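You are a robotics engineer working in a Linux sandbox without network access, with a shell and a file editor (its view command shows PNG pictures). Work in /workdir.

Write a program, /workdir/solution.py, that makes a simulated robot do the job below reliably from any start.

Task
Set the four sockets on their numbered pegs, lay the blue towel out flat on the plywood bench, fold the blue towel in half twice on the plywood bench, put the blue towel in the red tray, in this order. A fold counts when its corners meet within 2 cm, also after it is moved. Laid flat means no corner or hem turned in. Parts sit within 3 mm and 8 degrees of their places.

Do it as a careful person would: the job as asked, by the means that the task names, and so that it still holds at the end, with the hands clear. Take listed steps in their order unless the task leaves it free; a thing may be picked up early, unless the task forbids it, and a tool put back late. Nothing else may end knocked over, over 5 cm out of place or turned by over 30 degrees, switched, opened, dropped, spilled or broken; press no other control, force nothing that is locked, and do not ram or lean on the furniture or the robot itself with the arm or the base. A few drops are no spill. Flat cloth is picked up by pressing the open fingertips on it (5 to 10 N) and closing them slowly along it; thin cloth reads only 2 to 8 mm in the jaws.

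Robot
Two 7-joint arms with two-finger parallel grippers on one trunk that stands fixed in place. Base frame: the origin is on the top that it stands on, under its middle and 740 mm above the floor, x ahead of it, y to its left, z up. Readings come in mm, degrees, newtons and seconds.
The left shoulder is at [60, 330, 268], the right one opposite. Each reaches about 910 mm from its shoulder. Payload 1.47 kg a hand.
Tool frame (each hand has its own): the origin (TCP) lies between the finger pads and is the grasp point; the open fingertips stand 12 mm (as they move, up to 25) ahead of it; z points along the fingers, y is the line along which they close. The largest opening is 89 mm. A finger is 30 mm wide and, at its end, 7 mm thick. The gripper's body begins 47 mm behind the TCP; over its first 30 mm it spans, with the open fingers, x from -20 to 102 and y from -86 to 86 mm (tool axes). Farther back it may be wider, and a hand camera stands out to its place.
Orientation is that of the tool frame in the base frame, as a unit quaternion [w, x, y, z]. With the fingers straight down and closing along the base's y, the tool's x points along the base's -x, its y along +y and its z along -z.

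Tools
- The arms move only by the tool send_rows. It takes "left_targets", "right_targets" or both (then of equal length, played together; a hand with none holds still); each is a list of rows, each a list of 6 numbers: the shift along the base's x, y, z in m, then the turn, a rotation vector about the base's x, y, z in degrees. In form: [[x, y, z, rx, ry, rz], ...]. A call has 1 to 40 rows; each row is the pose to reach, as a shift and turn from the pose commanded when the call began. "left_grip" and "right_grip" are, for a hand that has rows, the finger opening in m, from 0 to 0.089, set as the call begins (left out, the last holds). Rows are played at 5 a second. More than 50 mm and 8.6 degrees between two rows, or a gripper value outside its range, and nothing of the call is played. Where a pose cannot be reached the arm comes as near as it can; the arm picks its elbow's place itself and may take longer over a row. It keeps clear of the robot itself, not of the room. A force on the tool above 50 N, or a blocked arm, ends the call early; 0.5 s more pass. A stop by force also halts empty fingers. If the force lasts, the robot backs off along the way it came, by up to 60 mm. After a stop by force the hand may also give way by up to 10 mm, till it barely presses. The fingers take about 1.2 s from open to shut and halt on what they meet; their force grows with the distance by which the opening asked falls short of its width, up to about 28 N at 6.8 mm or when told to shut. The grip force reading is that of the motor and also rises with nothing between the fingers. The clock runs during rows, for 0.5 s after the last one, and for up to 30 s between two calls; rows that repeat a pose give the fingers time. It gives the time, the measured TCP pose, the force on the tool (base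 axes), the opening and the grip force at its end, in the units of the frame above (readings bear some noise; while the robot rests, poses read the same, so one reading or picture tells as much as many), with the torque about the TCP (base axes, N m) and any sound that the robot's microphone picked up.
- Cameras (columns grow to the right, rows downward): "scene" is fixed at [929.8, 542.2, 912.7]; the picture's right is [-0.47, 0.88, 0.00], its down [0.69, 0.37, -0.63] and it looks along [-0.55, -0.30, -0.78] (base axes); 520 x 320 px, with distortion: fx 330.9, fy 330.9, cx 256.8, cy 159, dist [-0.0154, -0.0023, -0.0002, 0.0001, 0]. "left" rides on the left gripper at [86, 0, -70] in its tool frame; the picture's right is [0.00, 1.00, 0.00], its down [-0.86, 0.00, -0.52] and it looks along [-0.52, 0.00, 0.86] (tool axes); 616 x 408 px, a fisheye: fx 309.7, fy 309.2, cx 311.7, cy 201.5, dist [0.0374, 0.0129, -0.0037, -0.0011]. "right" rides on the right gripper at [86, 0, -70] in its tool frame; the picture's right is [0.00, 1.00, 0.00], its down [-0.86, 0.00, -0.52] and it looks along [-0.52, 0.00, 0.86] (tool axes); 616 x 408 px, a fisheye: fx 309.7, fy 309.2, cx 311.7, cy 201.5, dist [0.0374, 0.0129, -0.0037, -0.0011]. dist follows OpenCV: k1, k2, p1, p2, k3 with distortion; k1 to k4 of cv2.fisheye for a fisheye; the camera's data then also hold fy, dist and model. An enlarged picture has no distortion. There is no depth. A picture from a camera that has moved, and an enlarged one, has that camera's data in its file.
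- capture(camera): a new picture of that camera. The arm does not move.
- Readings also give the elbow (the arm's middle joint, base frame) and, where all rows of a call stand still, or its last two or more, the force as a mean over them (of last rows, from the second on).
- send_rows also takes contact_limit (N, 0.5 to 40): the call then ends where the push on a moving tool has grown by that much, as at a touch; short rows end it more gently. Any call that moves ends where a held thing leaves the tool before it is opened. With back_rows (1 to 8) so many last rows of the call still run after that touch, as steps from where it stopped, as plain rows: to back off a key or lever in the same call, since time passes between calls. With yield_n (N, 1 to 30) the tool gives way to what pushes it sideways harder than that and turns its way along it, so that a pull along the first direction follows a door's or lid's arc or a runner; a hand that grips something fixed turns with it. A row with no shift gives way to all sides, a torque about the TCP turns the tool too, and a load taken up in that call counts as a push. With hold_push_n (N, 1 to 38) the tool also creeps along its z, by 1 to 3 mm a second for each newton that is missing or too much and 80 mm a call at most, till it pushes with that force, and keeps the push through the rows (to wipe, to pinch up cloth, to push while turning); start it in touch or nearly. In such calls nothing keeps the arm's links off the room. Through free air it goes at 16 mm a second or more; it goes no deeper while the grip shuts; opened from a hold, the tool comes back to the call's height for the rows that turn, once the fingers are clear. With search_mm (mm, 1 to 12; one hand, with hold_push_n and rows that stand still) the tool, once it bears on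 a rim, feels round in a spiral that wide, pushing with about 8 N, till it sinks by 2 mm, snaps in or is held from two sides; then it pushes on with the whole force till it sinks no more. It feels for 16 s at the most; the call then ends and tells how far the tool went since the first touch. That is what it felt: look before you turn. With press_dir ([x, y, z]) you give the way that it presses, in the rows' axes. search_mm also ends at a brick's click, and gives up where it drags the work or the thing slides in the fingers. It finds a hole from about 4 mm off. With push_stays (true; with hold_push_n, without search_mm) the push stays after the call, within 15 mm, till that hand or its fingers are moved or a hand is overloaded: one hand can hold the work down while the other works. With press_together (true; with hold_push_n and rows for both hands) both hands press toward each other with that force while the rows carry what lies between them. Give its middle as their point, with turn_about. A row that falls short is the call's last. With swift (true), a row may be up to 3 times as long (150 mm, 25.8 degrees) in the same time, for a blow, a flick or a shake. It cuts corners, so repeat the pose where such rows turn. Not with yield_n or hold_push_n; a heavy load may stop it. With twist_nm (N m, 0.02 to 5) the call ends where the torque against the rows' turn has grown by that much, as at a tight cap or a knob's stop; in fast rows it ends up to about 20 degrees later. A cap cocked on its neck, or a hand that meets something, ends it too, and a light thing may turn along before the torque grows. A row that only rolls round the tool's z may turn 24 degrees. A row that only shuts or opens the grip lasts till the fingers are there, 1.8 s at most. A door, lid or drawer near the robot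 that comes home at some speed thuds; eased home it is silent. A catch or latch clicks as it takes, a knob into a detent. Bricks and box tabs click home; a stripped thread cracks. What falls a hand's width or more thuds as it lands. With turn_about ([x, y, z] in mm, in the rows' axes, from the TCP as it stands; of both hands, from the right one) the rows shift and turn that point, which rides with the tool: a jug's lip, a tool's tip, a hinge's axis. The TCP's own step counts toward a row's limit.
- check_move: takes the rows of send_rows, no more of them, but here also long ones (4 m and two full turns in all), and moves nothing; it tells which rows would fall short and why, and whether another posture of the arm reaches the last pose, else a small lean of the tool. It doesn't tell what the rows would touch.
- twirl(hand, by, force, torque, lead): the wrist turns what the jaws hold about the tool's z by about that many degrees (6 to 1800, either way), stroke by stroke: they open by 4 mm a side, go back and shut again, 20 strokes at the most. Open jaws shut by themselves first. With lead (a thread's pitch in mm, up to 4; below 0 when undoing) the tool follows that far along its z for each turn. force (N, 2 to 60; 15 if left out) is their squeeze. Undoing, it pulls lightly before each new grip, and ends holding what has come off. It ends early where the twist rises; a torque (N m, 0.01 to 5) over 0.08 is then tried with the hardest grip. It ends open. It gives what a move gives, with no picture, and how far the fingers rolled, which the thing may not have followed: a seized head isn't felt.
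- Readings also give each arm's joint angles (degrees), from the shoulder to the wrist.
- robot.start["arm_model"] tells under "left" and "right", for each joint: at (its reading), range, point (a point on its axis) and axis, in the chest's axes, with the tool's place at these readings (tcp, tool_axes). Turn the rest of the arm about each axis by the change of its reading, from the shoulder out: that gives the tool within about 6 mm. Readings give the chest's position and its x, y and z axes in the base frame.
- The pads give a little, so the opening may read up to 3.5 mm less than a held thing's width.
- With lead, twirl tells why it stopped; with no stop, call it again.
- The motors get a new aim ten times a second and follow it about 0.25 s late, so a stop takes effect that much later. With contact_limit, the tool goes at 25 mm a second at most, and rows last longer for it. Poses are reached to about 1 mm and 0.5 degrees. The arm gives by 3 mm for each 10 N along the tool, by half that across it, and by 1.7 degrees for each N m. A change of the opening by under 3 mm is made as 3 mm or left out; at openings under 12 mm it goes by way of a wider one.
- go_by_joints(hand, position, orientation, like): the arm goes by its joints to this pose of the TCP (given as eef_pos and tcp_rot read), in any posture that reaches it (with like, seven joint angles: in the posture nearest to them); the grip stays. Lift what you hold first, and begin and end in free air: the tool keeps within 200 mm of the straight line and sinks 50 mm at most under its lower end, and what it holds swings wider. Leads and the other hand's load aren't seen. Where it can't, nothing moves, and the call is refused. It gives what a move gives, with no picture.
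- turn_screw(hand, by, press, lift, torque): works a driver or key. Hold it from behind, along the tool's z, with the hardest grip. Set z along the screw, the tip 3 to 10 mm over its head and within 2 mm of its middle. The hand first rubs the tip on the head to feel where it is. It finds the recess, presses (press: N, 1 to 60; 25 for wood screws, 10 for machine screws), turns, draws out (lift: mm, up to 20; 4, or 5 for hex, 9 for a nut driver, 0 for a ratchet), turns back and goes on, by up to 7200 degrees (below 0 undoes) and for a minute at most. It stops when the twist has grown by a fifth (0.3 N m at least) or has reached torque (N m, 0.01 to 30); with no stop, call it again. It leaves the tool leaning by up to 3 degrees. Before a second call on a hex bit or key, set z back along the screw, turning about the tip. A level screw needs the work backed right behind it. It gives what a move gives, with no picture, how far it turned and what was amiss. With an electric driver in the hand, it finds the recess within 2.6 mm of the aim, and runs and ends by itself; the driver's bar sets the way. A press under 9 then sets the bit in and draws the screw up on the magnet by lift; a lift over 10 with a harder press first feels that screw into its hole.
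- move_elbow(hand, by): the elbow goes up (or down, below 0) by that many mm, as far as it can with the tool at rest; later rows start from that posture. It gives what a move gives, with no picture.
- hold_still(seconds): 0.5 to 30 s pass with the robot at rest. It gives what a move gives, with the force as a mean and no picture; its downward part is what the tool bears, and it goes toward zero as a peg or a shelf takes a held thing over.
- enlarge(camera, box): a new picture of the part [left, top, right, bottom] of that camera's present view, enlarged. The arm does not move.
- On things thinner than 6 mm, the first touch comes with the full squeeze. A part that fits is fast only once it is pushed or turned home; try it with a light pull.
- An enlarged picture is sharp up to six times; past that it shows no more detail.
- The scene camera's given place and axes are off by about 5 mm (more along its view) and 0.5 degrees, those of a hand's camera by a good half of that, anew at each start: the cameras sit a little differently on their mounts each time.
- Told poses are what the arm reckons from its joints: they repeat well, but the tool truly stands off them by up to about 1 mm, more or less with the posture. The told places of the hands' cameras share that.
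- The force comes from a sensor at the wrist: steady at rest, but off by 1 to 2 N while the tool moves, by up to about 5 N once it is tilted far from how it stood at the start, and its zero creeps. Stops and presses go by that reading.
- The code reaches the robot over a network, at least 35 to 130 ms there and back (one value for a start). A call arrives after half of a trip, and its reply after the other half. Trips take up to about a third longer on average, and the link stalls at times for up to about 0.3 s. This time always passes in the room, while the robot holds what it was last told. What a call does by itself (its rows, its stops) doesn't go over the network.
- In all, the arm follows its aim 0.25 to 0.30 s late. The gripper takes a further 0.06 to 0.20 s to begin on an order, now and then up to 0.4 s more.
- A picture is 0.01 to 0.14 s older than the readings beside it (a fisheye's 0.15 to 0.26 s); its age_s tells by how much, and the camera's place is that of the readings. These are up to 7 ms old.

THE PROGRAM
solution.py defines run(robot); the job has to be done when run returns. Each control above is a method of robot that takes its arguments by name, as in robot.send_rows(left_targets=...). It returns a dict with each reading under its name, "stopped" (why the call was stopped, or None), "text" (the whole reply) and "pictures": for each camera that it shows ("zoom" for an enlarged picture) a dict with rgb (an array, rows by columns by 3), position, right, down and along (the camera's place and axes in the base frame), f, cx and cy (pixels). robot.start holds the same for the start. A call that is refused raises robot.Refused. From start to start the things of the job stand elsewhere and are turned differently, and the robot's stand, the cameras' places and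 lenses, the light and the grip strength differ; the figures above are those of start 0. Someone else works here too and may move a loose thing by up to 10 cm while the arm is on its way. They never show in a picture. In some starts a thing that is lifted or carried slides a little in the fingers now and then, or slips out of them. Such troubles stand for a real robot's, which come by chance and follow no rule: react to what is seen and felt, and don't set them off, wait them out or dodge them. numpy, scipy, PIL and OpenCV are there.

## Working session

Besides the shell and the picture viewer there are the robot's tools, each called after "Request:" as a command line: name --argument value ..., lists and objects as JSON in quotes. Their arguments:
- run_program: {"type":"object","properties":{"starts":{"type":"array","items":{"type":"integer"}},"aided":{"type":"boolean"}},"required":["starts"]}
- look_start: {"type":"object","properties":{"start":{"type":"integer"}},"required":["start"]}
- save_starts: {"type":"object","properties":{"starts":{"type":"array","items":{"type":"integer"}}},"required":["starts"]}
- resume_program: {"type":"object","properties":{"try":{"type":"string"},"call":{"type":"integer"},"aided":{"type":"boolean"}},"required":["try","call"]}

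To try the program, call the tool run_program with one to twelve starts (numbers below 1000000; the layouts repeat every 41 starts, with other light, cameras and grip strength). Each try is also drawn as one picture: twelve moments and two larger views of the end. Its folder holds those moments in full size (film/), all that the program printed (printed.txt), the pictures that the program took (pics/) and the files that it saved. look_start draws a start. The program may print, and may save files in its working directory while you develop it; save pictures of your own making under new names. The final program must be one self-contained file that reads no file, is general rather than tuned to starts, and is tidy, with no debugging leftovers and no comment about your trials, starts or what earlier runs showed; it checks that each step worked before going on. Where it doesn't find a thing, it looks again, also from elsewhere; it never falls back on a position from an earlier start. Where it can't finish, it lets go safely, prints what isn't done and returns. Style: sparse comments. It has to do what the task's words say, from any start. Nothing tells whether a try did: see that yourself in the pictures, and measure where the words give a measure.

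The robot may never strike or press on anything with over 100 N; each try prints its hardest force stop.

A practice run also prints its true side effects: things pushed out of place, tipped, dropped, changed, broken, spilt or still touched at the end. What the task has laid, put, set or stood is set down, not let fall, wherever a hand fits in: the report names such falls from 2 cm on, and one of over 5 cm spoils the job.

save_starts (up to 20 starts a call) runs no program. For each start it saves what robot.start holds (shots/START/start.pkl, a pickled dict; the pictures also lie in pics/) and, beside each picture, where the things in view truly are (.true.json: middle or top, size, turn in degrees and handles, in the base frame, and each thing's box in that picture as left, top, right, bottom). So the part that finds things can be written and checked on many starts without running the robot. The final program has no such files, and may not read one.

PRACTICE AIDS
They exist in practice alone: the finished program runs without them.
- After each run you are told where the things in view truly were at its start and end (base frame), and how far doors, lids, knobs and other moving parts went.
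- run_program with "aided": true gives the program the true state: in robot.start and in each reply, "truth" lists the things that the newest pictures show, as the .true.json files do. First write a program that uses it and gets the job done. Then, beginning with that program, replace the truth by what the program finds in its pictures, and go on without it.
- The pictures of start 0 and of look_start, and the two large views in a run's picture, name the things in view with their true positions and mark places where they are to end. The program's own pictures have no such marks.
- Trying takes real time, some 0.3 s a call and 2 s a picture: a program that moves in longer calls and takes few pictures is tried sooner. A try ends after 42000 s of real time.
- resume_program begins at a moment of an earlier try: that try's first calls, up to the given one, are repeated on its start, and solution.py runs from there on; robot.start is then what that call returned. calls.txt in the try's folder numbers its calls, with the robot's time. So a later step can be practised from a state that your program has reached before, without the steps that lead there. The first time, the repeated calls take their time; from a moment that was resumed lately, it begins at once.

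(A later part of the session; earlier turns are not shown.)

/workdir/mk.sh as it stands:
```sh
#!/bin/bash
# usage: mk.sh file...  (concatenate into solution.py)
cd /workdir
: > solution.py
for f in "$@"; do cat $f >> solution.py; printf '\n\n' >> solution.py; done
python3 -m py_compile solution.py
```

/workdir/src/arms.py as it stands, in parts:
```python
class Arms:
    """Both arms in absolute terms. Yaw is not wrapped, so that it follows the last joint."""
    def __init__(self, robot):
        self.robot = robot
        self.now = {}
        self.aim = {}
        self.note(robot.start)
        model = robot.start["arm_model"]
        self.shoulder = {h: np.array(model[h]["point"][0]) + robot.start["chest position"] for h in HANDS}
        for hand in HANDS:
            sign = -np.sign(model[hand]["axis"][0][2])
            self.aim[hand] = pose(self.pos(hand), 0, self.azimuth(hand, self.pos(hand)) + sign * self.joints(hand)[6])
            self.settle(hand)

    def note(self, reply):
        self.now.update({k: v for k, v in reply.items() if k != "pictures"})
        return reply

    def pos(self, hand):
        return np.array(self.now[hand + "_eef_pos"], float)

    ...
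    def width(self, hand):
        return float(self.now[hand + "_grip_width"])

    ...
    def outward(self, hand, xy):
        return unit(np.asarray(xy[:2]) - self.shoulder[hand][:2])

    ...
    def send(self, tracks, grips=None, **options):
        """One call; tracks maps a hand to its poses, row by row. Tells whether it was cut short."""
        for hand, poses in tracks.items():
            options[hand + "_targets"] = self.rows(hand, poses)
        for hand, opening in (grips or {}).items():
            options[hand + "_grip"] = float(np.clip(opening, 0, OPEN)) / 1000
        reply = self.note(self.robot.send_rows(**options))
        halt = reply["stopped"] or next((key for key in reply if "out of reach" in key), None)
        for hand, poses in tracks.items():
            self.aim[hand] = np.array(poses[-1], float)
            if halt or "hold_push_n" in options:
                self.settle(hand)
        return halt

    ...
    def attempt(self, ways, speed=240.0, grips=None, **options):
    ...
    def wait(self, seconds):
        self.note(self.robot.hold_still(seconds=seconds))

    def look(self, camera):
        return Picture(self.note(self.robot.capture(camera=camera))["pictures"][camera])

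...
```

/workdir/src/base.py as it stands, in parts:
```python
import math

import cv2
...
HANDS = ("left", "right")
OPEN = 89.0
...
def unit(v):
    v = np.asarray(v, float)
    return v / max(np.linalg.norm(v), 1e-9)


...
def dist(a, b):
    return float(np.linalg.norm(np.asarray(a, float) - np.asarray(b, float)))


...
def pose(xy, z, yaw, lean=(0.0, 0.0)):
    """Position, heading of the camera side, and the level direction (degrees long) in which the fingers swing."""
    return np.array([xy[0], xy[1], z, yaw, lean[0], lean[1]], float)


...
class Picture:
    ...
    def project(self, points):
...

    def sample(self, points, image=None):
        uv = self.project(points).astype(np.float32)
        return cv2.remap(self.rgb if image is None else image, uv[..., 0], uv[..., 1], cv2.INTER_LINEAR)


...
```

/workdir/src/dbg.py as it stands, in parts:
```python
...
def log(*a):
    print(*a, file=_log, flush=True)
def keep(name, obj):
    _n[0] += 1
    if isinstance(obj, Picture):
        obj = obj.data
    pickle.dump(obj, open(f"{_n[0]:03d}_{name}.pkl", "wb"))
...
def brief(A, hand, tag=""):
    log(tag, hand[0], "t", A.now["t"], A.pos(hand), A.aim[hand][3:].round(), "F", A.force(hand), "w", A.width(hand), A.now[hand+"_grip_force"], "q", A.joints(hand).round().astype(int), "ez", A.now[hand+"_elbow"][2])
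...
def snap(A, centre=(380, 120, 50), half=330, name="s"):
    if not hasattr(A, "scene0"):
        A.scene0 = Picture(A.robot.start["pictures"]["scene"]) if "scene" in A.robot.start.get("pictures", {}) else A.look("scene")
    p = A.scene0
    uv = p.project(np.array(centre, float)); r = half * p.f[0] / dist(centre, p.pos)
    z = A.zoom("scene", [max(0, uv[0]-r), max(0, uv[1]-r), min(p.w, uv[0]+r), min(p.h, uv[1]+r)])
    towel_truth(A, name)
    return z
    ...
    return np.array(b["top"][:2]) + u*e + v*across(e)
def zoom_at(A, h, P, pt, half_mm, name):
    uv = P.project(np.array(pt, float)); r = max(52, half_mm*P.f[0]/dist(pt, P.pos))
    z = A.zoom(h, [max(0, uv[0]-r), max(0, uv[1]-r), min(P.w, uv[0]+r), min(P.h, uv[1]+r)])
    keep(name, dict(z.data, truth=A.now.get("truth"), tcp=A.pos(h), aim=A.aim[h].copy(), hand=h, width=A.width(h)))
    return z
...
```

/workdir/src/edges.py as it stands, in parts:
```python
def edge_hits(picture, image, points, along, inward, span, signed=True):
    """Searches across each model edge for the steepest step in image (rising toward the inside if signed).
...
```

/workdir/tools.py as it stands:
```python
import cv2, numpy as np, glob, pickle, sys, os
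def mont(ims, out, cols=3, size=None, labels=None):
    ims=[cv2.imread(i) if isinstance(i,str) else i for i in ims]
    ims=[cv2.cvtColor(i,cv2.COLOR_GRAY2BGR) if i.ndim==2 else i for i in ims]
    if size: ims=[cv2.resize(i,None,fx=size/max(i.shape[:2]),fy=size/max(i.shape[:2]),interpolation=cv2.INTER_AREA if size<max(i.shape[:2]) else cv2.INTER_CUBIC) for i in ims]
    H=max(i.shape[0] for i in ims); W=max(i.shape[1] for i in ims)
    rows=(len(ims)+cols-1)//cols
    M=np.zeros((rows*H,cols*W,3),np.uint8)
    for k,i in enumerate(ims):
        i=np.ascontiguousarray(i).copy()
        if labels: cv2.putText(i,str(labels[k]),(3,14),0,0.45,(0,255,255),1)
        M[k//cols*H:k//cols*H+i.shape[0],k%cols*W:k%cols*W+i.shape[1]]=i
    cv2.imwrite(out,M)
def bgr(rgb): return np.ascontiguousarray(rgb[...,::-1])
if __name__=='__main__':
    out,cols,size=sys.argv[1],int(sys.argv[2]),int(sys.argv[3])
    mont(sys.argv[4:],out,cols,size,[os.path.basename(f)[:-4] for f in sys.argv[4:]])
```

View /workdir/tmp/a.png

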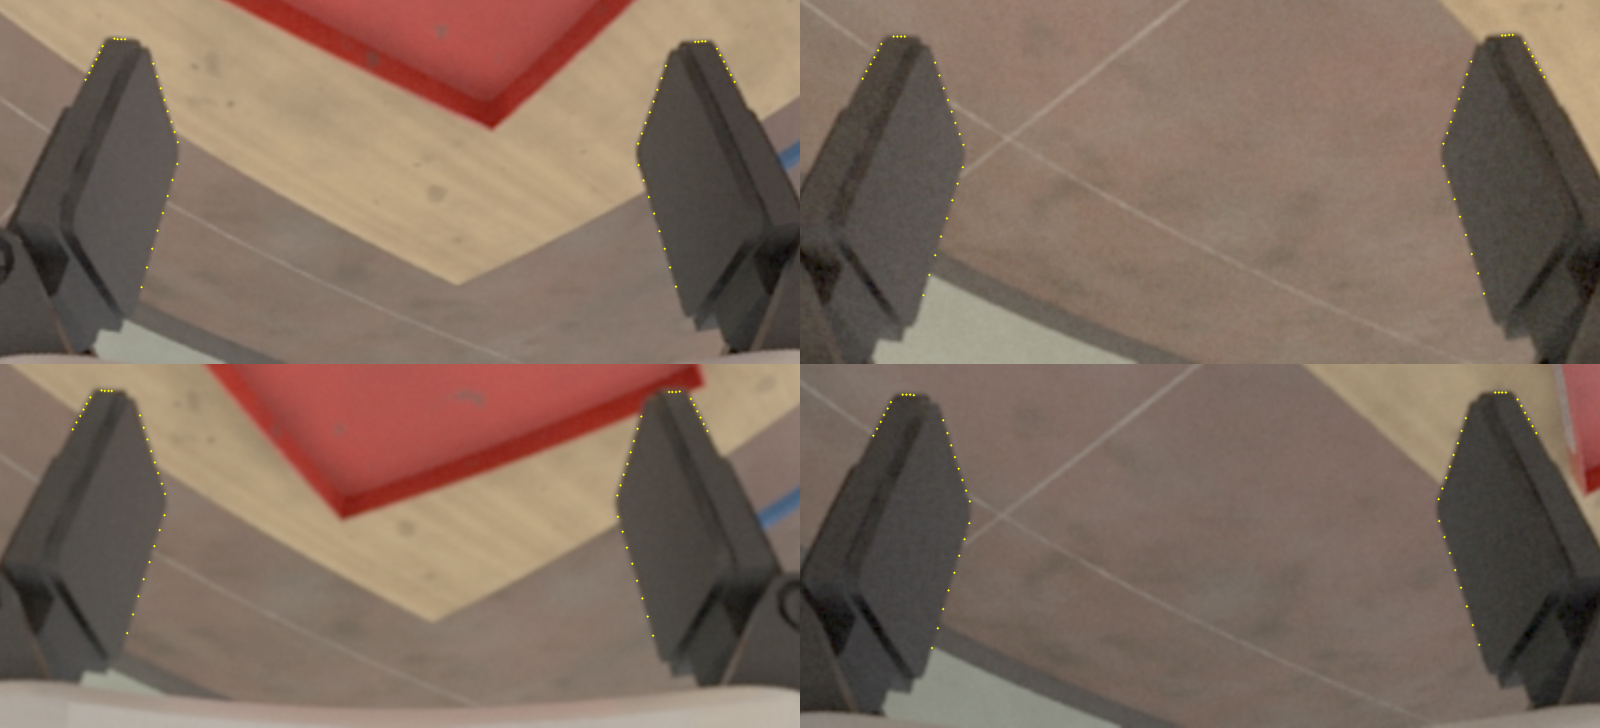

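```bash
cd /workdir; python3 - <<'E'
import sys,pickle,json,glob
exec(open('src/base.py').read())
np.set_printoptions(suppress=True,precision=2,linewidth=200)
a=math.radians(31.14); M=np.array([[0,1,0],[-math.cos(a),0,-math.sin(a)],[-math.sin(a),0,math.cos(a)]])
for f in sorted(glob.glob('runs/014_start*/*.pkl')):
    d=pickle.load(open(f,'rb'))
    if 'tcp' not in d: continue
    P=Picture(d); R=M.T@P.axes
    print(f[5:],R@(P.pos-d['tcp']),P.f,P.c,P.w,P.h)
for s in range(6):
    st=pickle.load(open(f'shots/{s}/start.pkl','rb'))
    for c in ('left','right'):
        P=Picture(st['pictures'][c]); R=M.T@P.axes; print(s,c,R@(P.pos-st[c+'_eef_pos']))
E
```

```text
014_start13/001_hover0.pkl [ 86.04  -0.4  -69.06] [1473.1 1473.1] [311.1 340.4] 616 616
014_start13/002_held0.pkl [ 86.51   0.37 -69.08] [939.8 939.8] [313.9  36.6] 616 616
014_start54/001_hover0.pkl [ 86.28   0.03 -69.23] [1473.1 1473.1] [316.4 340.4] 616 616
014_start54/002_held0.pkl [ 86.06  -0.1  -69.49] [941.8 941.8] [310.3  40. ] 616 616
014_start95/001_hover0.pkl [ 86.07  -0.1  -68.46] [1473.1 1473.1] [311.4 335.5] 616 616
014_start95/002_held0.pkl [ 86.04   0.09 -68.92] [934.8 934.8] [312.2  39.7] 616 616
014_start95/004_over0.pkl [ 86.07   0.05 -69.04] [581.3 581.3] [308.3 198.2] 616 616
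014_start95/005_set0.pkl [ 86.12  -0.01 -69.07] [1473.1 1473.1] [316.4 345.4] 616 616
014_start95/006_hover1.pkl [ 86.3   -0.4  -68.65] [1332.2 1332.2] [311.1 489. ] 616 616
014_start95/007_held1.pkl [ 86.47   0.27 -68.96] [916.1 916.1] [312.1  61.4] 616 616
014_start95/009_over1.pkl [ 86.01   0.18 -69.04] [552.9 552.9] [309.6 236.5] 616 616
014_start95/010_set1.pkl [ 86.05  -0.23 -68.98] [1342.6 1342.6] [308.7 492.9] 616 616
014_start95/011_hover2.pkl [ 85.53  -0.4  -69.04] [1473.1 1473.1] [316.4 345.4] 616 616
014_start95/012_held2.pkl [ 86.08  -0.06 -69.01] [934.8 934.8] [308.5  38.3] 616 616
014_start95/014_over2.pkl [ 86.22  -0.15 -69.05] [581.3 581.3] [308.3 198.2] 616 616
014_start95/015_set2.pkl [ 86.24  -0.05 -69.2 ] [1421.4 1421.4] [325.6 368.5] 616 616
014_start95/016_hover3.pkl [ 86.01   0.5  -69.04] [1208.4 1208.4] [291.3 549.4] 616 616
014_start95/017_held3.pkl [ 86.43   0.09 -69.2 ] [903.5 903.5] [310.3  76.1] 616 616
014_start95/019_over3.pkl [ 86.15   0.26 -69.33] [529.5 529.5] [309.5 259. ] 616 616
014_start95/020_set3.pkl [ 86.24   0.14 -69.55] [1187.6 1187.6] [304.4 555.9] 616 616
0 left [ 87.28   0.31 -69.2 ]
0 right [ 86.25   0.18 -68.97]
1 left [ 86.91   0.33 -69.71]
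1 right [ 86.46  -0.2  -69.26]
2 left [ 86.98   0.24 -69.21]
2 right [ 86.16   0.02 -69.14]
3 left [ 86.75   0.01 -69.37]
3 right [ 86.18  -0.03 -69.23]
4 left [ 86.83   0.21 -69.17]
4 right [ 86.06   0.25 -69.04]
5 left [ 86.97   0.14 -68.98]
5 right [ 86.5    0.44 -69.18]
```

```bash
cd /workdir; python3 - <<'E'
s=open('src/base.py').read()
s=s.replace("import math\n","import copy\nimport itertools\nimport math\n")
s=s.replace('''    def sample(self, points, image=None):
        uv = self.project(points).astype(np.float32)
        return cv2.remap(self.rgb if image is None else image, uv[..., 0], uv[..., 1], cv2.INTER_LINEAR)
''','''    def sample(self, points, image):
        uv = self.project(points).astype(np.float32)
        return cv2.remap(image, uv[..., 0], uv[..., 1], cv2.INTER_LINEAR)

    def placed(self, pos, axes):
        twin = copy.copy(self)
        twin.pos, twin.axes = pos, axes
        return twin

    def nudged(self, error):
        """Corrected by a shift and a turn given in the camera's own axes."""
        turn = Rotation.from_rotvec(error[3:] @ self.axes, degrees=True)
        return self.placed(self.pos + error[:3] @ self.axes, turn.apply(self.axes))
''')
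open('src/base.py','w').write(s)
s=open('src/arms.py').read()
s=s[:s.index("    def look(self, camera):")].rstrip()+"\n"
s=s.replace('''        self.aim = {}
''','''        self.aim = {}
        self.moving = False
''').replace('''        halt = reply["stopped"] or''','''        self.moving = True
        halt = reply["stopped"] or''').replace('''        self.note(self.robot.hold_still(seconds=seconds))
''','''        self.note(self.robot.hold_still(seconds=seconds))
        self.moving = False
''')
open('src/arms.py','w').write(s)
E
cat > src/eyes.py <<'E'
CAMERA_AT = np.array([86.3, 0.0, -69.1])
CAMERA_AXES = np.array([[0.0, 1.0, 0.0], [-0.8559, 0.0, -0.5172], [-0.5172, 0.0, 0.8559]])
# Outline of an open finger as the hand's camera sees it: from, to, inward (tool axes).
FINGER_EDGES = (((-11.2, 44.4, 11.3), (9.7, 44.4, 11.3), (0, 0, -1)),
                ((-14.2, 44.4, 8.3), (-14.2, 44.4, -18.7), (1, 0, 0)),
                ((16.4, 47.5, 9.8), (16.4, 49.5, 9.8), (0, 0, -1)),
                ((16.4, 50.9, 7.8), (16.4, 50.9, -0.2), (0, -1, 0)))


def tint(rgb):
    """Red and blue against green, on a log scale, so that shade drops out."""
    logs = np.log(np.asarray(rgb, np.float32) + 6)
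    return logs[..., ::2] - logs[..., 1:2]


def wood_colour(pictures):
    pixels = np.concatenate([cv2.blur(p.rgb, (5, 5))[:240:3, ::3].reshape(-1, 3) for p in pictures])
    pixels = pixels[(pixels.max(1) > 50) & (pixels.max(1) < 250)]
    tints, middle = tint(pixels), np.array([0.26, -0.38])
    for radius in (0.2, 0.12, 0.1, 0.08, 0.08):
        near = np.linalg.norm(tints - middle, axis=1) < radius
        middle = np.median(tints[near], 0)
    return np.median(pixels[near], 0)


def mount_error(pictures):
    """How the camera sits on its mount, from the outline of the open fingers."""
    view = pictures[0].placed(CAMERA_AT, CAMERA_AXES)
    image = -60 * np.log(np.mean([p.rgb.max(2) for p in pictures], 0).astype(np.float32) + 10)
    points, along, inward = [], [], []
    for mirror, (a, b, into) in itertools.product(np.array([[1.0, 1, 1], [1, -1, 1]]), FINGER_EDGES):
        points += list(np.linspace(a, b, 7) * mirror)
        along += [unit(np.subtract(b, a)) * mirror] * 7
        inward += [into * mirror] * 7
    points, along, inward = map(np.array, (points, along, inward))
    error = np.zeros(6)
    for span in (8, 6, 3, 1.5, 1):
        found, normal, step = edge_hits(view.nudged(error), image, points, along, inward, span)

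        def misfit(e):
            return np.r_[((view.nudged(e).project(points) - found) * normal).sum(1) * (step > 2), 0.02 * e[:3], e[3:]]

        error = optimize.least_squares(misfit, error, loss="cauchy", f_scale=max(span / 3, 0.4)).x
    return error


class Eyes:
    """Pictures from the hands, with the mount corrected and the colours taken relative to the plywood."""

    def __init__(self, arms):
        self.arms = arms
        self.error, self.wood, self.lens = {}, {}, {}

    def take(self, hand, box=None):
        if self.arms.moving:
            self.arms.wait(0.5)
        robot = self.arms.robot
        reply = robot.capture(camera=hand) if box is None else robot.enlarge(camera=hand, box=box)
        return Picture(self.arms.note(reply)["pictures"][hand if box is None else "zoom"])

    def learn(self, hand, pictures):
        self.error[hand] = mount_error(pictures)
        self.wood[hand] = wood_colour(pictures)
        self.lens[hand] = pictures[0]

    def develop(self, hand, picture):
        picture = picture.nudged(self.error[hand])
        smooth = cv2.GaussianBlur(picture.rgb.astype(np.float32), (0, 0), 0.7)
        picture.light = picture.rgb * (100 / self.wood[hand]).astype(np.float32)
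        picture.tint = tint(smooth) - tint(self.wood[hand])
        return picture

    def look(self, hand):
        return self.develop(hand, self.take(hand))

    def zoom(self, hand, point, half):
        rot = self.arms.rot(hand)
        view = self.lens[hand].placed(self.arms.pos(hand) + rot.apply(CAMERA_AT), rot.apply(CAMERA_AXES))
        reach = min(max(52, half * view.f[0] / dist(point, view.pos)), 200)
        u, v = np.clip(view.nudged(self.error[hand]).project(point), reach, [view.w - reach, view.h - reach])
        return self.develop(hand, self.take(hand, [int(k) for k in (u - reach, v - reach, u + reach, v + reach)]))
E
python3 - <<'E'
s=open('/workdir/src/dbg.py').read()
s=s.replace('else A.look("scene")','else Picture(A.robot.capture(camera="scene")["pictures"]["scene"])')
s=s.replace('z = A.zoom("scene", [max(0, uv[0]-r), max(0, uv[1]-r), min(p.w, uv[0]+r), min(p.h, uv[1]+r)])','z = A.note(A.robot.enlarge(camera="scene", box=[int(k) for k in (max(0, uv[0]-r), max(0, uv[1]-r), min(p.w, uv[0]+r), min(p.h, uv[1]+r))]))')
s=s[:s.index("def zoom_at")]
s+='''_take = Eyes.take
def _keep_take(self, hand, box=None):
    P = _take(self, hand, box); A = self.arms
    keep(hand + ("_zoom" if box else ""), dict(P.data, truth=A.now.get("truth"), tcp=A.pos(hand), aim=A.aim[hand].copy(), hand=hand, width=A.width(hand), t=A.now["t"], error=self.error.get(hand), wood=self.wood.get(hand)))
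    return P
Eyes.take = _keep_take
'''
open('/workdir/src/dbg.py','w').write(s)
E
cat > exp/e9.py <<'E'
def run(robot):
    A = Arms(robot); E = Eyes(A)
    shots = {h: [] for h in HANDS}
    for x, y, z, yaw in ((330, 520, 400, -90), (480, 220, 360, 0), (330, 260, 400, 90)):
        r = A.attempt({h: [pose((x, s*y), z, s*yaw, 12*A.outward(h, (x, s*y)))] for h, s in zip(HANDS, (1, -1))}, grips={h: OPEN for h in HANDS}); log(r)
        for h in HANDS:
            brief(A, h); shots[h].append(E.take(h))
    for h in HANDS:
        E.learn(h, shots[h]); log(E.error[h], E.wood[h])
    r = A.attempt({h: [pose((173, s*640), 300, s*70)] for h, s in zip(HANDS, (1, -1))}); log(r)
    for h in HANDS: brief(A, h)
    robot.capture(camera="scene")
E
./mk.sh src/base.py src/arms.py src/edges.py src/eyes.py src/dbg.py exp/e9.py
```

```text
(no output)
```

Request:
run_program --starts '[1,2,6,7,12,13,17,18,21,30,38,39]' --aided true

```text
start 1: the program ran to its end; ended at 20 s after 15 calls; force stops 0; side effects: none; picture: runs/015_start1/film.png
truly, at the start (base frame, mm): thirteen millimetre socket middle [214.0, 53.0, 19.0], turned 105.0 degrees; seventeen millimetre socket middle [307.0, 3.0, 19.0], turned -24.0 degrees; nineteen millimetre socket middle [269.0, -128.0, 19.0], turned 45.0 degrees; twenty-four millimetre socket middle [165.0, 97.0, 19.0], turned -89.0 degrees; blue towel middle [378.0, 228.0, 15.0], its own corners [[322.0, 214.0, 1.0], [474.0, 193.0, 1.0], [456.0, 256.0, 13.0], [237.0, 257.0, 1.0]], 25% lying open; plywood bench top [318.0, 247.0, 0.0], turned 45.0 degrees; red tray top [630.0, 457.0, 4.0], turned 27.0 degrees; red tray middle [630.0, 457.0, 15.0], turned 27.0 degrees
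truly, at the end (base frame, mm): thirteen millimetre socket middle [214.0, 53.0, 19.0], turned 105.0 degrees; seventeen millimetre socket middle [307.0, 3.0, 19.0], turned -24.0 degrees; nineteen millimetre socket middle [269.0, -128.0, 19.0], turned 45.0 degrees; twenty-four millimetre socket middle [165.0, 97.0, 19.0], turned -89.0 degrees; blue towel middle [378.0, 228.0, 15.0], its own corners [[322.0, 214.0, 1.0], [474.0, 193.0, 1.0], [456.0, 256.0, 13.0], [237.0, 257.0, 1.0]], 25% lying open; plywood bench top [318.0, 247.0, 0.0], turned 45.0 degrees; red tray top [630.0, 457.0, 4.0], turned 27.0 degrees

start 2: the program ran to its end; ended at 21 s after 15 calls; force stops 0; side effects: none; picture: runs/015_start2/film.png
truly, at the start (base frame, mm): thirteen millimetre socket middle [350.0, 121.0, 19.0], turned 144.0 degrees; seventeen millimetre socket middle [129.0, 98.0, 19.0], turned 173.0 degrees; nineteen millimetre socket middle [217.0, -82.0, 19.0], turned 142.0 degrees; twenty-four millimetre socket middle [267.0, -21.0, 19.0], turned 171.0 degrees; blue towel middle [246.0, -216.0, 15.0], its own corners [[253.0, -162.0, 1.0], [166.0, -295.0, 1.0], [230.0, -305.0, 19.0], [325.0, -88.0, 1.0]], 26% lying open; plywood bench top [300.0, -250.0, 0.0], turned -90.0 degrees; red tray top [208.0, -663.0, 4.0], turned -92.0 degrees; red tray middle [208.0, -663.0, 15.0], turned -92.0 degrees
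truly, at the end (base frame, mm): thirteen millimetre socket middle [350.0, 121.0, 19.0], turned 144.0 degrees; seventeen millimetre socket middle [129.0, 98.0, 19.0], turned 173.0 degrees; nineteen millimetre socket middle [217.0, -82.0, 19.0], turned 142.0 degrees; twenty-four millimetre socket middle [267.0, -21.0, 19.0], turned 171.0 degrees; blue towel middle [246.0, -216.0, 15.0], its own corners [[253.0, -162.0, 1.0], [166.0, -295.0, 1.0], [230.0, -305.0, 19.0], [325.0, -88.0, 1.0]], 26% lying open; plywood bench top [300.0, -250.0, 0.0], turned -90.0 degrees; red tray top [208.0, -663.0, 4.0], turned -92.0 degrees; red tray middle [208.0, -663.0, 15.0], turned -92.0 degrees

start 6: the program ran to its end; ended at 21 s after 15 calls; force stops 0; side effects: none; picture: runs/015_start6/film.png
truly, at the start (base frame, mm): thirteen millimetre socket middle [365.0, -336.0, 19.0], turned 96.0 degrees; seventeen millimetre socket middle [238.0, -214.0, 19.0], turned -151.0 degrees; nineteen millimetre socket middle [218.0, -300.0, 19.0], turned 18.0 degrees; twenty-four millimetre socket middle [442.0, -166.0, 19.0], turned -63.0 degrees; blue towel middle [300.0, 21.0, 16.0], its own corners [[304.0, -41.0, 1.0], [362.0, 112.0, 1.0], [295.0, 125.0, 24.0], [248.0, -133.0, 1.0]], 25% lying open; plywood bench top [150.0, 0.0, 0.0], turned 90.0 degrees; red tray top [308.0, 428.0, 4.0], turned 98.0 degrees
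truly, at the end (base frame, mm): thirteen millimetre socket middle [365.0, -336.0, 19.0], turned 96.0 degrees; seventeen millimetre socket middle [238.0, -214.0, 19.0], turned -151.0 degrees; nineteen millimetre socket middle [218.0, -300.0, 19.0], turned 18.0 degrees; twenty-four millimetre socket middle [442.0, -166.0, 19.0], turned -63.0 degrees; blue towel middle [300.0, 21.0, 16.0], its own corners [[304.0, -41.0, 1.0], [362.0, 112.0, 1.0], [295.0, 125.0, 24.0], [248.0, -133.0, 1.0]], 25% lying open; plywood bench top [150.0, 0.0, 0.0], turned 90.0 degrees; red tray top [308.0, 428.0, 4.0], turned 98.0 degrees; red tray middle [308.0, 428.0, 15.0], turned 98.0 degrees

start 7: the program ran to its end; ended at 21 s after 15 calls; force stops 0; side effects: none; picture: runs/015_start7/film.png
truly, at the start (base frame, mm): thirteen millimetre socket middle [75.0, 16.0, 19.0], turned 43.0 degrees; seventeen millimetre socket middle [285.0, -185.0, 19.0], turned -86.0 degrees; nineteen millimetre socket middle [129.0, 147.0, 19.0], turned 145.0 degrees; twenty-four millimetre socket middle [236.0, -88.0, 19.0], turned -150.0 degrees; blue towel middle [381.0, 144.0, 16.0], its own corners [[342.0, 88.0, 1.0], [489.0, 168.0, 1.0], [450.0, 202.0, 24.0], [233.0, 94.0, 1.0]], 26% lying open; plywood bench top [318.0, 247.0, 0.0], turned 45.0 degrees; red tray top [602.0, 400.0, 4.0], turned 60.0 degrees; red tray middle [602.0, 400.0, 15.0], turned 60.0 degrees
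truly, at the end (base frame, mm): thirteen millimetre socket middle [75.0, 16.0, 19.0], turned 43.0 degrees; seventeen millimetre socket middle [285.0, -185.0, 19.0], turned -86.0 degrees; nineteen millimetre socket middle [129.0, 147.0, 19.0], turned 145.0 degrees; twenty-four millimetre socket middle [236.0, -88.0, 19.0], turned -150.0 degrees; blue towel middle [381.0, 144.0, 16.0], its own corners [[342.0, 88.0, 1.0], [489.0, 168.0, 1.0], [450.0, 202.0, 24.0], [233.0, 94.0, 1.0]], 26% lying open; plywood bench top [318.0, 247.0, 0.0], turned 45.0 degrees; red tray top [602.0, 400.0, 4.0], turned 60.0 degrees

start 12: the program ran to its end; ended at 20 s after 15 calls; force stops 0; side effects: none; picture: runs/015_start12/film.png
truly, at the start (base frame, mm): thirteen millimetre socket middle [83.0, 152.0, 19.0], turned -66.0 degrees; seventeen millimetre socket middle [284.0, 19.0, 19.0], turned 42.0 degrees; nineteen millimetre socket middle [172.0, -24.0, 19.0], turned 4.0 degrees; twenty-four millimetre socket middle [104.0, -234.0, 19.0], turned -85.0 degrees; blue towel middle [453.0, 164.0, 20.0], its own corners [[422.0, 130.0, 1.0], [567.0, 170.0, 1.0], [521.0, 231.0, 13.0], [301.0, 167.0, 1.0]], 26% lying open; plywood bench top [318.0, 247.0, 0.0], turned 45.0 degrees; red tray top [655.0, 463.0, 4.0], turned 50.0 degrees; red tray middle [655.0, 463.0, 15.0], turned 50.0 degrees
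truly, at the end (base frame, mm): thirteen millimetre socket middle [83.0, 152.0, 19.0], turned -66.0 degrees; seventeen millimetre socket middle [284.0, 19.0, 19.0], turned 42.0 degrees; nineteen millimetre socket middle [172.0, -24.0, 19.0], turned 4.0 degrees; twenty-four millimetre socket middle [104.0, -234.0, 19.0], turned -85.0 degrees; blue towel middle [453.0, 164.0, 20.0], its own corners [[422.0, 130.0, 1.0], [567.0, 170.0, 1.0], [521.0, 231.0, 13.0], [301.0, 167.0, 1.0]], 26% lying open; plywood bench top [318.0, 247.0, 0.0], turned 45.0 degrees; red tray top [655.0, 463.0, 4.0], turned 50.0 degrees

start 13: the program ran to its end; ended at 17 s after 14 calls; force stops 0; side effects: none; picture: runs/015_start13/film.png
truly, at the start (base frame, mm): thirteen millimetre socket middle [444.0, -233.0, 19.0], turned 101.0 degrees; seventeen millimetre socket middle [431.0, -165.0, 19.0], turned -53.0 degrees; nineteen millimetre socket middle [367.0, -175.0, 19.0], turned -102.0 degrees; twenty-four millimetre socket middle [262.0, -132.0, 19.0], turned -151.0 degrees; blue towel middle [294.0, 134.0, 15.0], its own corners [[261.0, 77.0, 2.0], [385.0, 172.0, 1.0], [333.0, 204.0, 15.0], [176.0, 36.0, 1.0]], 25% lying open; plywood bench top [150.0, 100.0, 0.0], turned 90.0 degrees; red tray top [254.0, 539.0, 4.0], turned 78.0 degrees; red tray middle [254.0, 539.0, 15.0], turned 78.0 degrees
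truly, at the end (base frame, mm): thirteen millimetre socket middle [444.0, -233.0, 19.0], turned 101.0 degrees; seventeen millimetre socket middle [431.0, -165.0, 19.0], turned -53.0 degrees; nineteen millimetre socket middle [367.0, -175.0, 19.0], turned -102.0 degrees; twenty-four millimetre socket middle [262.0, -132.0, 19.0], turned -151.0 degrees; blue towel middle [294.0, 134.0, 15.0], its own corners [[261.0, 77.0, 2.0], [385.0, 172.0, 1.0], [333.0, 204.0, 15.0], [176.0, 36.0, 1.0]], 25% lying open; plywood bench top [150.0, 100.0, 0.0], turned 90.0 degrees; red tray top [254.0, 539.0, 4.0], turned 78.0 degrees; red tray middle [254.0, 539.0, 15.0], turned 78.0 degrees

start 17: the program ran to its end; ended at 16 s after 14 calls; force stops 0; side effects: none; picture: runs/015_start17/film.png
truly, at the start (base frame, mm): thirteen millimetre socket middle [343.0, -196.0, 19.0], turned -128.0 degrees; seventeen millimetre socket middle [368.0, -134.0, 19.0], turned 174.0 degrees; nineteen millimetre socket middle [84.0, -220.0, 19.0], turned 65.0 degrees; twenty-four millimetre socket middle [267.0, -134.0, 19.0], turned -107.0 degrees; blue towel middle [312.0, 106.0, 16.0], its own corners [[297.0, 49.0, 1.0], [398.0, 173.0, 1.0], [345.0, 195.0, 23.0], [218.0, 18.0, 1.0]], 24% lying open; plywood bench top [150.0, 100.0, 0.0], turned 90.0 degrees; red tray top [301.0, 484.0, 4.0], turned 102.0 degrees
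truly, at the end (base frame, mm): thirteen millimetre socket middle [343.0, -196.0, 19.0], turned -128.0 degrees; seventeen millimetre socket middle [368.0, -134.0, 19.0], turned 174.0 degrees; nineteen millimetre socket middle [84.0, -220.0, 19.0], turned 65.0 degrees; twenty-four millimetre socket middle [267.0, -134.0, 19.0], turned -107.0 degrees; blue towel middle [312.0, 106.0, 16.0], its own corners [[297.0, 49.0, 1.0], [398.0, 173.0, 1.0], [345.0, 195.0, 23.0], [218.0, 18.0, 1.0]], 24% lying open; plywood bench top [150.0, 100.0, 0.0], turned 90.0 degrees; red tray top [301.0, 484.0, 4.0], turned 102.0 degrees; red tray middle [301.0, 484.0, 15.0], turned 102.0 degrees

start 18: the program ran to its end; ended at 21 s after 15 calls; force stops 0; side effects: none; picture: runs/015_start18/film.png
truly, at the start (base frame, mm): thirteen millimetre socket middle [402.0, -35.0, 19.0], turned 120.0 degrees; seventeen millimetre socket middle [212.0, 4.0, 19.0], turned -160.0 degrees; nineteen millimetre socket middle [115.0, 97.0, 19.0], turned -18.0 degrees; twenty-four millimetre socket middle [65.0, 183.0, 19.0], turned -94.0 degrees; blue towel middle [419.0, 176.0, 18.0], its own corners [[400.0, 136.0, 1.0], [522.0, 219.0, 1.0], [466.0, 252.0, 17.0], [282.0, 109.0, 1.0]], 26% lying open; plywood bench top [318.0, 247.0, 0.0], turned 45.0 degrees; red tray top [609.0, 362.0, 4.0], turned 56.0 degrees; red tray middle [609.0, 362.0, 15.0], turned 56.0 degrees
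truly, at the end (base frame, mm): thirteen millimetre socket middle [402.0, -35.0, 19.0], turned 120.0 degrees; seventeen millimetre socket middle [212.0, 4.0, 19.0], turned -160.0 degrees; nineteen millimetre socket middle [115.0, 97.0, 19.0], turned -18.0 degrees; twenty-four millimetre socket middle [65.0, 183.0, 19.0], turned -94.0 degrees; blue towel middle [419.0, 176.0, 18.0], its own corners [[400.0, 136.0, 1.0], [522.0, 219.0, 1.0], [466.0, 252.0, 17.0], [282.0, 109.0, 1.0]], 26% lying open; plywood bench top [318.0, 247.0, 0.0], turned 45.0 degrees; red tray top [609.0, 362.0, 4.0], turned 56.0 degrees

start 21: the program ran to its end; ended at 17 s after 14 calls; force stops 0; side effects: none; picture: runs/015_start21/film.png
truly, at the start (base frame, mm): thirteen millimetre socket middle [201.0, -143.0, 19.0], turned -180.0 degrees; seventeen millimetre socket middle [111.0, -35.0, 19.0], turned -163.0 degrees; nineteen millimetre socket middle [179.0, -80.0, 19.0], turned 21.0 degrees; twenty-four millimetre socket middle [3.0, -168.0, 19.0], turned 146.0 degrees; blue towel middle [233.0, 107.0, 15.0], its own corners [[260.0, 45.0, 1.0], [274.0, 206.0, 1.0], [219.0, 193.0, 26.0], [201.0, -44.0, 1.0]], 26% lying open; plywood bench top [150.0, 100.0, 0.0], turned 90.0 degrees; red tray top [193.0, 534.0, 4.0], turned 83.0 degrees
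truly, at the end (base frame, mm): thirteen millimetre socket middle [201.0, -143.0, 19.0], turned -180.0 degrees; seventeen millimetre socket middle [111.0, -35.0, 19.0], turned -163.0 degrees; nineteen millimetre socket middle [179.0, -80.0, 19.0], turned 21.0 degrees; twenty-four millimetre socket middle [3.0, -168.0, 19.0], turned 146.0 degrees; blue towel middle [233.0, 107.0, 15.0], its own corners [[260.0, 45.0, 1.0], [274.0, 206.0, 1.0], [219.0, 193.0, 26.0], [201.0, -44.0, 1.0]], 26% lying open; plywood bench top [150.0, 100.0, 0.0], turned 90.0 degrees; red tray top [193.0, 534.0, 4.0], turned 83.0 degrees; red tray middle [193.0, 534.0, 15.0], turned 83.0 degrees

start 30: the program ran to its end; ended at 17 s after 14 calls; force stops 0; side effects: none; picture: runs/015_start30/film.png
truly, at the start (base frame, mm): thirteen millimetre socket middle [77.0, -64.0, 19.0], turned 177.0 degrees; seventeen millimetre socket middle [326.0, -19.0, 19.0], turned 172.0 degrees; nineteen millimetre socket middle [406.0, -64.0, 19.0], turned -34.0 degrees; twenty-four millimetre socket middle [449.0, -269.0, 19.0], turned 143.0 degrees; blue towel middle [256.0, 136.0, 17.0], its own corners [[257.0, 70.0, 1.0], [326.0, 220.0, 1.0], [263.0, 226.0, 28.0], [223.0, -33.0, 1.0]], 26% lying open; plywood bench top [150.0, 100.0, 0.0], turned 90.0 degrees; red tray top [312.0, 412.0, 4.0], turned 91.0 degrees; red tray middle [312.0, 412.0, 15.0], turned 91.0 degrees
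truly, at the end (base frame, mm): thirteen millimetre socket middle [77.0, -64.0, 19.0], turned 177.0 degrees; seventeen millimetre socket middle [326.0, -19.0, 19.0], turned 172.0 degrees; nineteen millimetre socket middle [406.0, -64.0, 19.0], turned -34.0 degrees; twenty-four millimetre socket middle [449.0, -269.0, 19.0], turned 143.0 degrees; blue towel middle [256.0, 136.0, 17.0], its own corners [[257.0, 70.0, 1.0], [326.0, 220.0, 1.0], [263.0, 226.0, 28.0], [223.0, -33.0, 1.0]], 26% lying open; plywood bench top [150.0, 100.0, 0.0], turned 90.0 degrees; red tray top [312.0, 412.0, 4.0], turned 91.0 degrees; red tray middle [312.0, 412.0, 15.0], turned 91.0 degrees

start 38: the program ran to its end; ended at 21 s after 15 calls; force stops 0; side effects: none; picture: runs/015_start38/film.png
truly, at the start (base frame, mm): thirteen millimetre socket middle [116.0, -76.0, 19.0], turned -174.0 degrees; seventeen millimetre socket middle [322.0, -5.0, 19.0], turned 149.0 degrees; nineteen millimetre socket middle [364.0, 129.0, 19.0], turned 113.0 degrees; twenty-four millimetre socket middle [214.0, -84.0, 19.0], turned -21.0 degrees; blue towel middle [248.0, -260.0, 16.0], its own corners [[258.0, -214.0, 1.0], [170.0, -339.0, 1.0], [242.0, -360.0, 14.0], [343.0, -119.0, 1.0]], 27% lying open; plywood bench top [300.0, -250.0, 0.0], turned -90.0 degrees; red tray top [216.0, -684.0, 4.0], turned -114.0 degrees
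truly, at the end (base frame, mm): thirteen millimetre socket middle [116.0, -76.0, 19.0], turned -174.0 degrees; seventeen millimetre socket middle [322.0, -5.0, 19.0], turned 149.0 degrees; nineteen millimetre socket middle [364.0, 129.0, 19.0], turned 113.0 degrees; twenty-four millimetre socket middle [214.0, -84.0, 19.0], turned -21.0 degrees; blue towel middle [248.0, -260.0, 16.0], its own corners [[258.0, -214.0, 1.0], [170.0, -339.0, 1.0], [242.0, -360.0, 14.0], [343.0, -119.0, 1.0]], 27% lying open; plywood bench top [300.0, -250.0, 0.0], turned -90.0 degrees; red tray top [216.0, -684.0, 4.0], turned -114.0 degrees; red tray middle [216.0, -684.0, 15.0], turned -114.0 degrees

start 39: the program ran to its end; ended at 21 s after 15 calls; force stops 0; side effects: none; picture: runs/015_start39/film.png
truly, at the start (base frame, mm): thirteen millimetre socket middle [317.0, -8.0, 19.0], turned 165.0 degrees; seventeen millimetre socket middle [213.0, -48.0, 19.0], turned 64.0 degrees; nineteen millimetre socket middle [114.0, 192.0, 19.0], turned -125.0 degrees; twenty-four millimetre socket middle [67.0, 138.0, 19.0], turned 51.0 degrees; blue towel middle [441.0, 116.0, 16.0], its own corners [[399.0, 68.0, 1.0], [551.0, 133.0, 1.0], [506.0, 176.0, 20.0], [305.0, 89.0, 1.0]], 26% lying open; plywood bench top [318.0, 247.0, 0.0], turned 45.0 degrees; red tray top [674.0, 466.0, 4.0], turned 68.0 degrees
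truly, at the end (base frame, mm): thirteen millimetre socket middle [317.0, -8.0, 19.0], turned 165.0 degrees; seventeen millimetre socket middle [213.0, -48.0, 19.0], turned 64.0 degrees; nineteen millimetre socket middle [114.0, 192.0, 19.0], turned -125.0 degrees; twenty-four millimetre socket middle [67.0, 138.0, 19.0], turned 51.0 degrees; blue towel middle [441.0, 116.0, 16.0], its own corners [[399.0, 68.0, 1.0], [551.0, 133.0, 1.0], [506.0, 176.0, 20.0], [305.0, 89.0, 1.0]], 26% lying open; plywood bench top [318.0, 247.0, 0.0], turned 45.0 degrees; red tray top [674.0, 466.0, 4.0], turned 68.0 degrees
```

```bash
cd /workdir; for s in 1 2 6 13; do cut -c1-170 runs/015_start$s/log.txt; done; python3 - <<'E'
import pickle,glob
from tools import *
ims=[]
for s in (7,2,21):
    fs=sorted(glob.glob(f'runs/015_start{s}/*.pkl'))
    ims+=[bgr(pickle.load(open(f,'rb'))['rgb']) for f in fs]
mont(ims,'tmp/a.png',4,480)
E
```

```text
None
 l t 8.2 [330.  520.  400.1] [-90.  10.   7.] F [0.3 0.2 0. ] w 88.7 0.0 q [  -2  -41  -20  124  -16   83 -109] ez 522.0
 r t 9.2 [ 329.6 -520.1  399.9] [90. 10. -7.] F [0.2 0.4 0. ] w 88.7 0.0 q [   0  -41  -21  124  -18   84 -108] ez 521.0
None
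 l t 12.3 [480.1 219.6 359.6] [ 0. 12. -3.] F [-0.1  0.1 -0.1] w 88.7 0.0 q [-10 -20  21 117   8  70   8] ez 560.9
 r t 13.4 [ 479.3 -219.6  360.4] [ 0. 12.  3.] F [-0.3  0.4 -0.3] w 88.7 0.0 q [ -8 -20  19 117   8  70   8] ez 560.7
None
 l t 16.3 [329.4 260.1 399.4] [90. 12. -3.] F [-0.2  0.2 -0.2] w 88.7 0.0 q [-27 -53  21 129  22  91  79] ez 482.9
 r t 17.3 [ 329.7 -259.8  400.2] [-90.  12.   3.] F [0.1 0.4 0. ] w 88.7 0.0 q [-26 -52  20 129  21  90  80] ez 486.0
[ 1.5  2.5 -2.5  0.5  0.1  0. ] [127. 100.  66.]
[-1.2  2.1  2.6  0.2  0.2  0.1] [127. 103.  70.]
None
 l t 19.9 [172.4 639.8 300. ] [70.  0.  0.] F [-0.2  0.   0. ] w 88.7 0.1 q [-30 -35 -30 132 -17  80  17] ez 534.1
 r t 19.9 [ 171.7 -640.1  300.1] [-70.   0.   0.] F [-0.3 -0.2  0.4] w 88.7 0.1 q [-30 -35 -31 132 -17  80  17] ez 532.9
None
 l t 8.0 [329.8 520.6 399.9] [-90.  10.   7.] F [ 0.  -0.1  0.1] w 88.8 0.0 q [   4  -42  -24  124  -19   85 -106] ez 518.0
 r t 9.1 [ 330.  -520.1  400.2] [90. 10. -7.] F [-0.4  0.1 -0.9] w 88.8 0.0 q [ -12  -39  -14  124  -11   82 -114] ez 529.2
None
 l t 12.4 [479.8 219.5 359.7] [ 0. 12. -3.] F [0.1 0.  0.3] w 88.8 0.2 q [ -5 -19  16 117   6  69  10] ez 561.1
 r t 13.4 [ 480.  -220.1  360.1] [ 0. 12.  3.] F [ 0.1 -0.1 -0.2] w 88.8 0.0 q [-23 -22  31 117  13  70   4] ez 557.0
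None
 l t 16.6 [330.1 259.8 399.9] [90. 12. -3.] F [ 0.2  0.1 -0.1] w 88.8 0.0 q [-23 -52  19 129  20  90  82] ez 488.8
 r t 17.7 [ 330.4 -260.6  400.1] [-90.  12.   3.] F [ 0.  -0.1 -0.2] w 88.8 0.0 q [-38 -56  25 128  28  95  73] ez 471.0
[-1.3  0.9 -4.2  0.2  0.3 -0. ] [166. 137.  91.]
[ 1.5  0.8  0.9 -0.1 -0.  -0. ] [148. 119.  78.]
None
 l t 20.6 [173.1 639.9 299.6] [70.  0.  0.] F [ 0.1  0.2 -0.1] w 88.8 0.1 q [-26 -36 -33 132 -19  81  19] ez 530.0
 r t 20.6 [ 172.6 -640.3  299.7] [-70.   0.   0.] F [ 0.4  0.1 -0.4] w 88.8 0.0 q [-42 -32 -22 132 -12  78  12] ez 543.0
None
 l t 8.1 [329.6 520.3 399.9] [-90.  10.   7.] F [-0.3  0.1  0.3] w 88.7 0.2 q [ -22  -38   -8  124   -6   81 -119] ez 532.0
 r t 9.2 [ 330.3 -520.4  399.9] [90. 10. -7.] F [ 0.   0.  -0.1] w 88.7 0.1 q [ -12  -39  -14  124  -11   82 -114] ez 529.0
None
 l t 12.6 [480.4 219.8 359.4] [ 0. 12. -3.] F [-0.2 -0.2 -0.1] w 88.7 0.0 q [-36 -25  40 116  19  72  -1] ez 550.0
 r t 13.7 [ 479.9 -220.1  360.4] [ 0. 12.  3.] F [-0.3 -0.1 -0.1] w 88.7 0.0 q [-24 -22  31 117  14  70   3] ez 556.0
None
 l t 16.9 [329.6 259.8 400.1] [90. 12. -3.] F [ 0.  -0.3  0.2] w 88.7 0.0 q [-48 -60  28 127  33  99  66] ez 454.1
 r t 18.0 [ 330.3 -260.   400.1] [-90.  12.   3.] F [-0.1  0.1  0. ] w 88.7 0.1 q [-38 -56  25 128  27  94  73] ez 472.0
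[-0.2  2.9 -4.7  0.1  0.7 -0. ] [160. 128.  82.]
[ 0.6  0.1 -1.1  0.2 -0.1 -0.1] [154. 127.  83.]
None
 l t 21.0 [172.4 639.7 299.2] [70.  0.  0.] F [ 0.1  0.2 -0.5] w 88.7 0.0 q [-53 -30 -14 132  -7  78   7] ez 547.0
 r t 21.0 [ 172.4 -640.   299.8] [-70.   0.   0.] F [ 0.1  0.1 -0.2] w 88.7 0.0 q [-42 -32 -22 132 -11  78  11] ez 541.9
None
 l t 3.2 [329.8 519.7 399.8] [-90.  10.   7.] F [ 0.3 -0.1  0. ] w 88.9 0.0 q [   2  -42  -22  124  -18   84 -107] ez 518.9
 r t 4.3 [ 329.9 -520.3  400.4] [90. 10. -7.] F [0.  0.  0.3] w 88.9 0.1 q [ 32 -54 -35 122 -36  95 -89] ez 476.0
None
 l t 7.6 [480.9 220.5 360.4] [ 0. 12. -3.] F [0.5 0.3 0.8] w 88.9 0.0 q [ -7 -19  18 117   7  70   9] ez 560.9
 r t 8.8 [ 479.9 -220.1  359.8] [ 0. 12.  3.] F [ 0.  -0.4  0.2] w 88.9 0.0 q [ 25 -18  -9 117  -4  69  18] ez 562.1
None
 l t 11.9 [329.6 260.2 399.9] [90. 12. -3.] F [ 0.2  0.1 -0.1] w 88.9 0.0 q [-24 -52  19 129  20  90  82] ez 488.1
 r t 13.0 [ 329.8 -260.3  399.7] [-90.  12.   3.] F [ 0.3 -0.3 -0.1] w 88.9 0.1 q [  5 -47   5 130   5  85  99] ez 506.8
[-0.1  1.4  7.3 -0.2  0.1  0.1] [122.  93.  60.]
[ 0.3 -3.1  2.4  0.1 -0.2 -0.2] [96. 64. 49.]
None
 l t 16.6 [172.6 640.1 299.6] [70.  0.  0.] F [-0.1 -0.1 -0.1] w 88.9 0.0 q [-27 -36 -32 132 -19  80  19] ez 530.1
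 r t 16.6 [ 173.6 -639.8  300.5] [-70.   0.   0.] F [ 0.1 -0.1  0. ] w 88.9 0.0 q [  5 -55 -48 129 -38  94  39] ez 463.9
```

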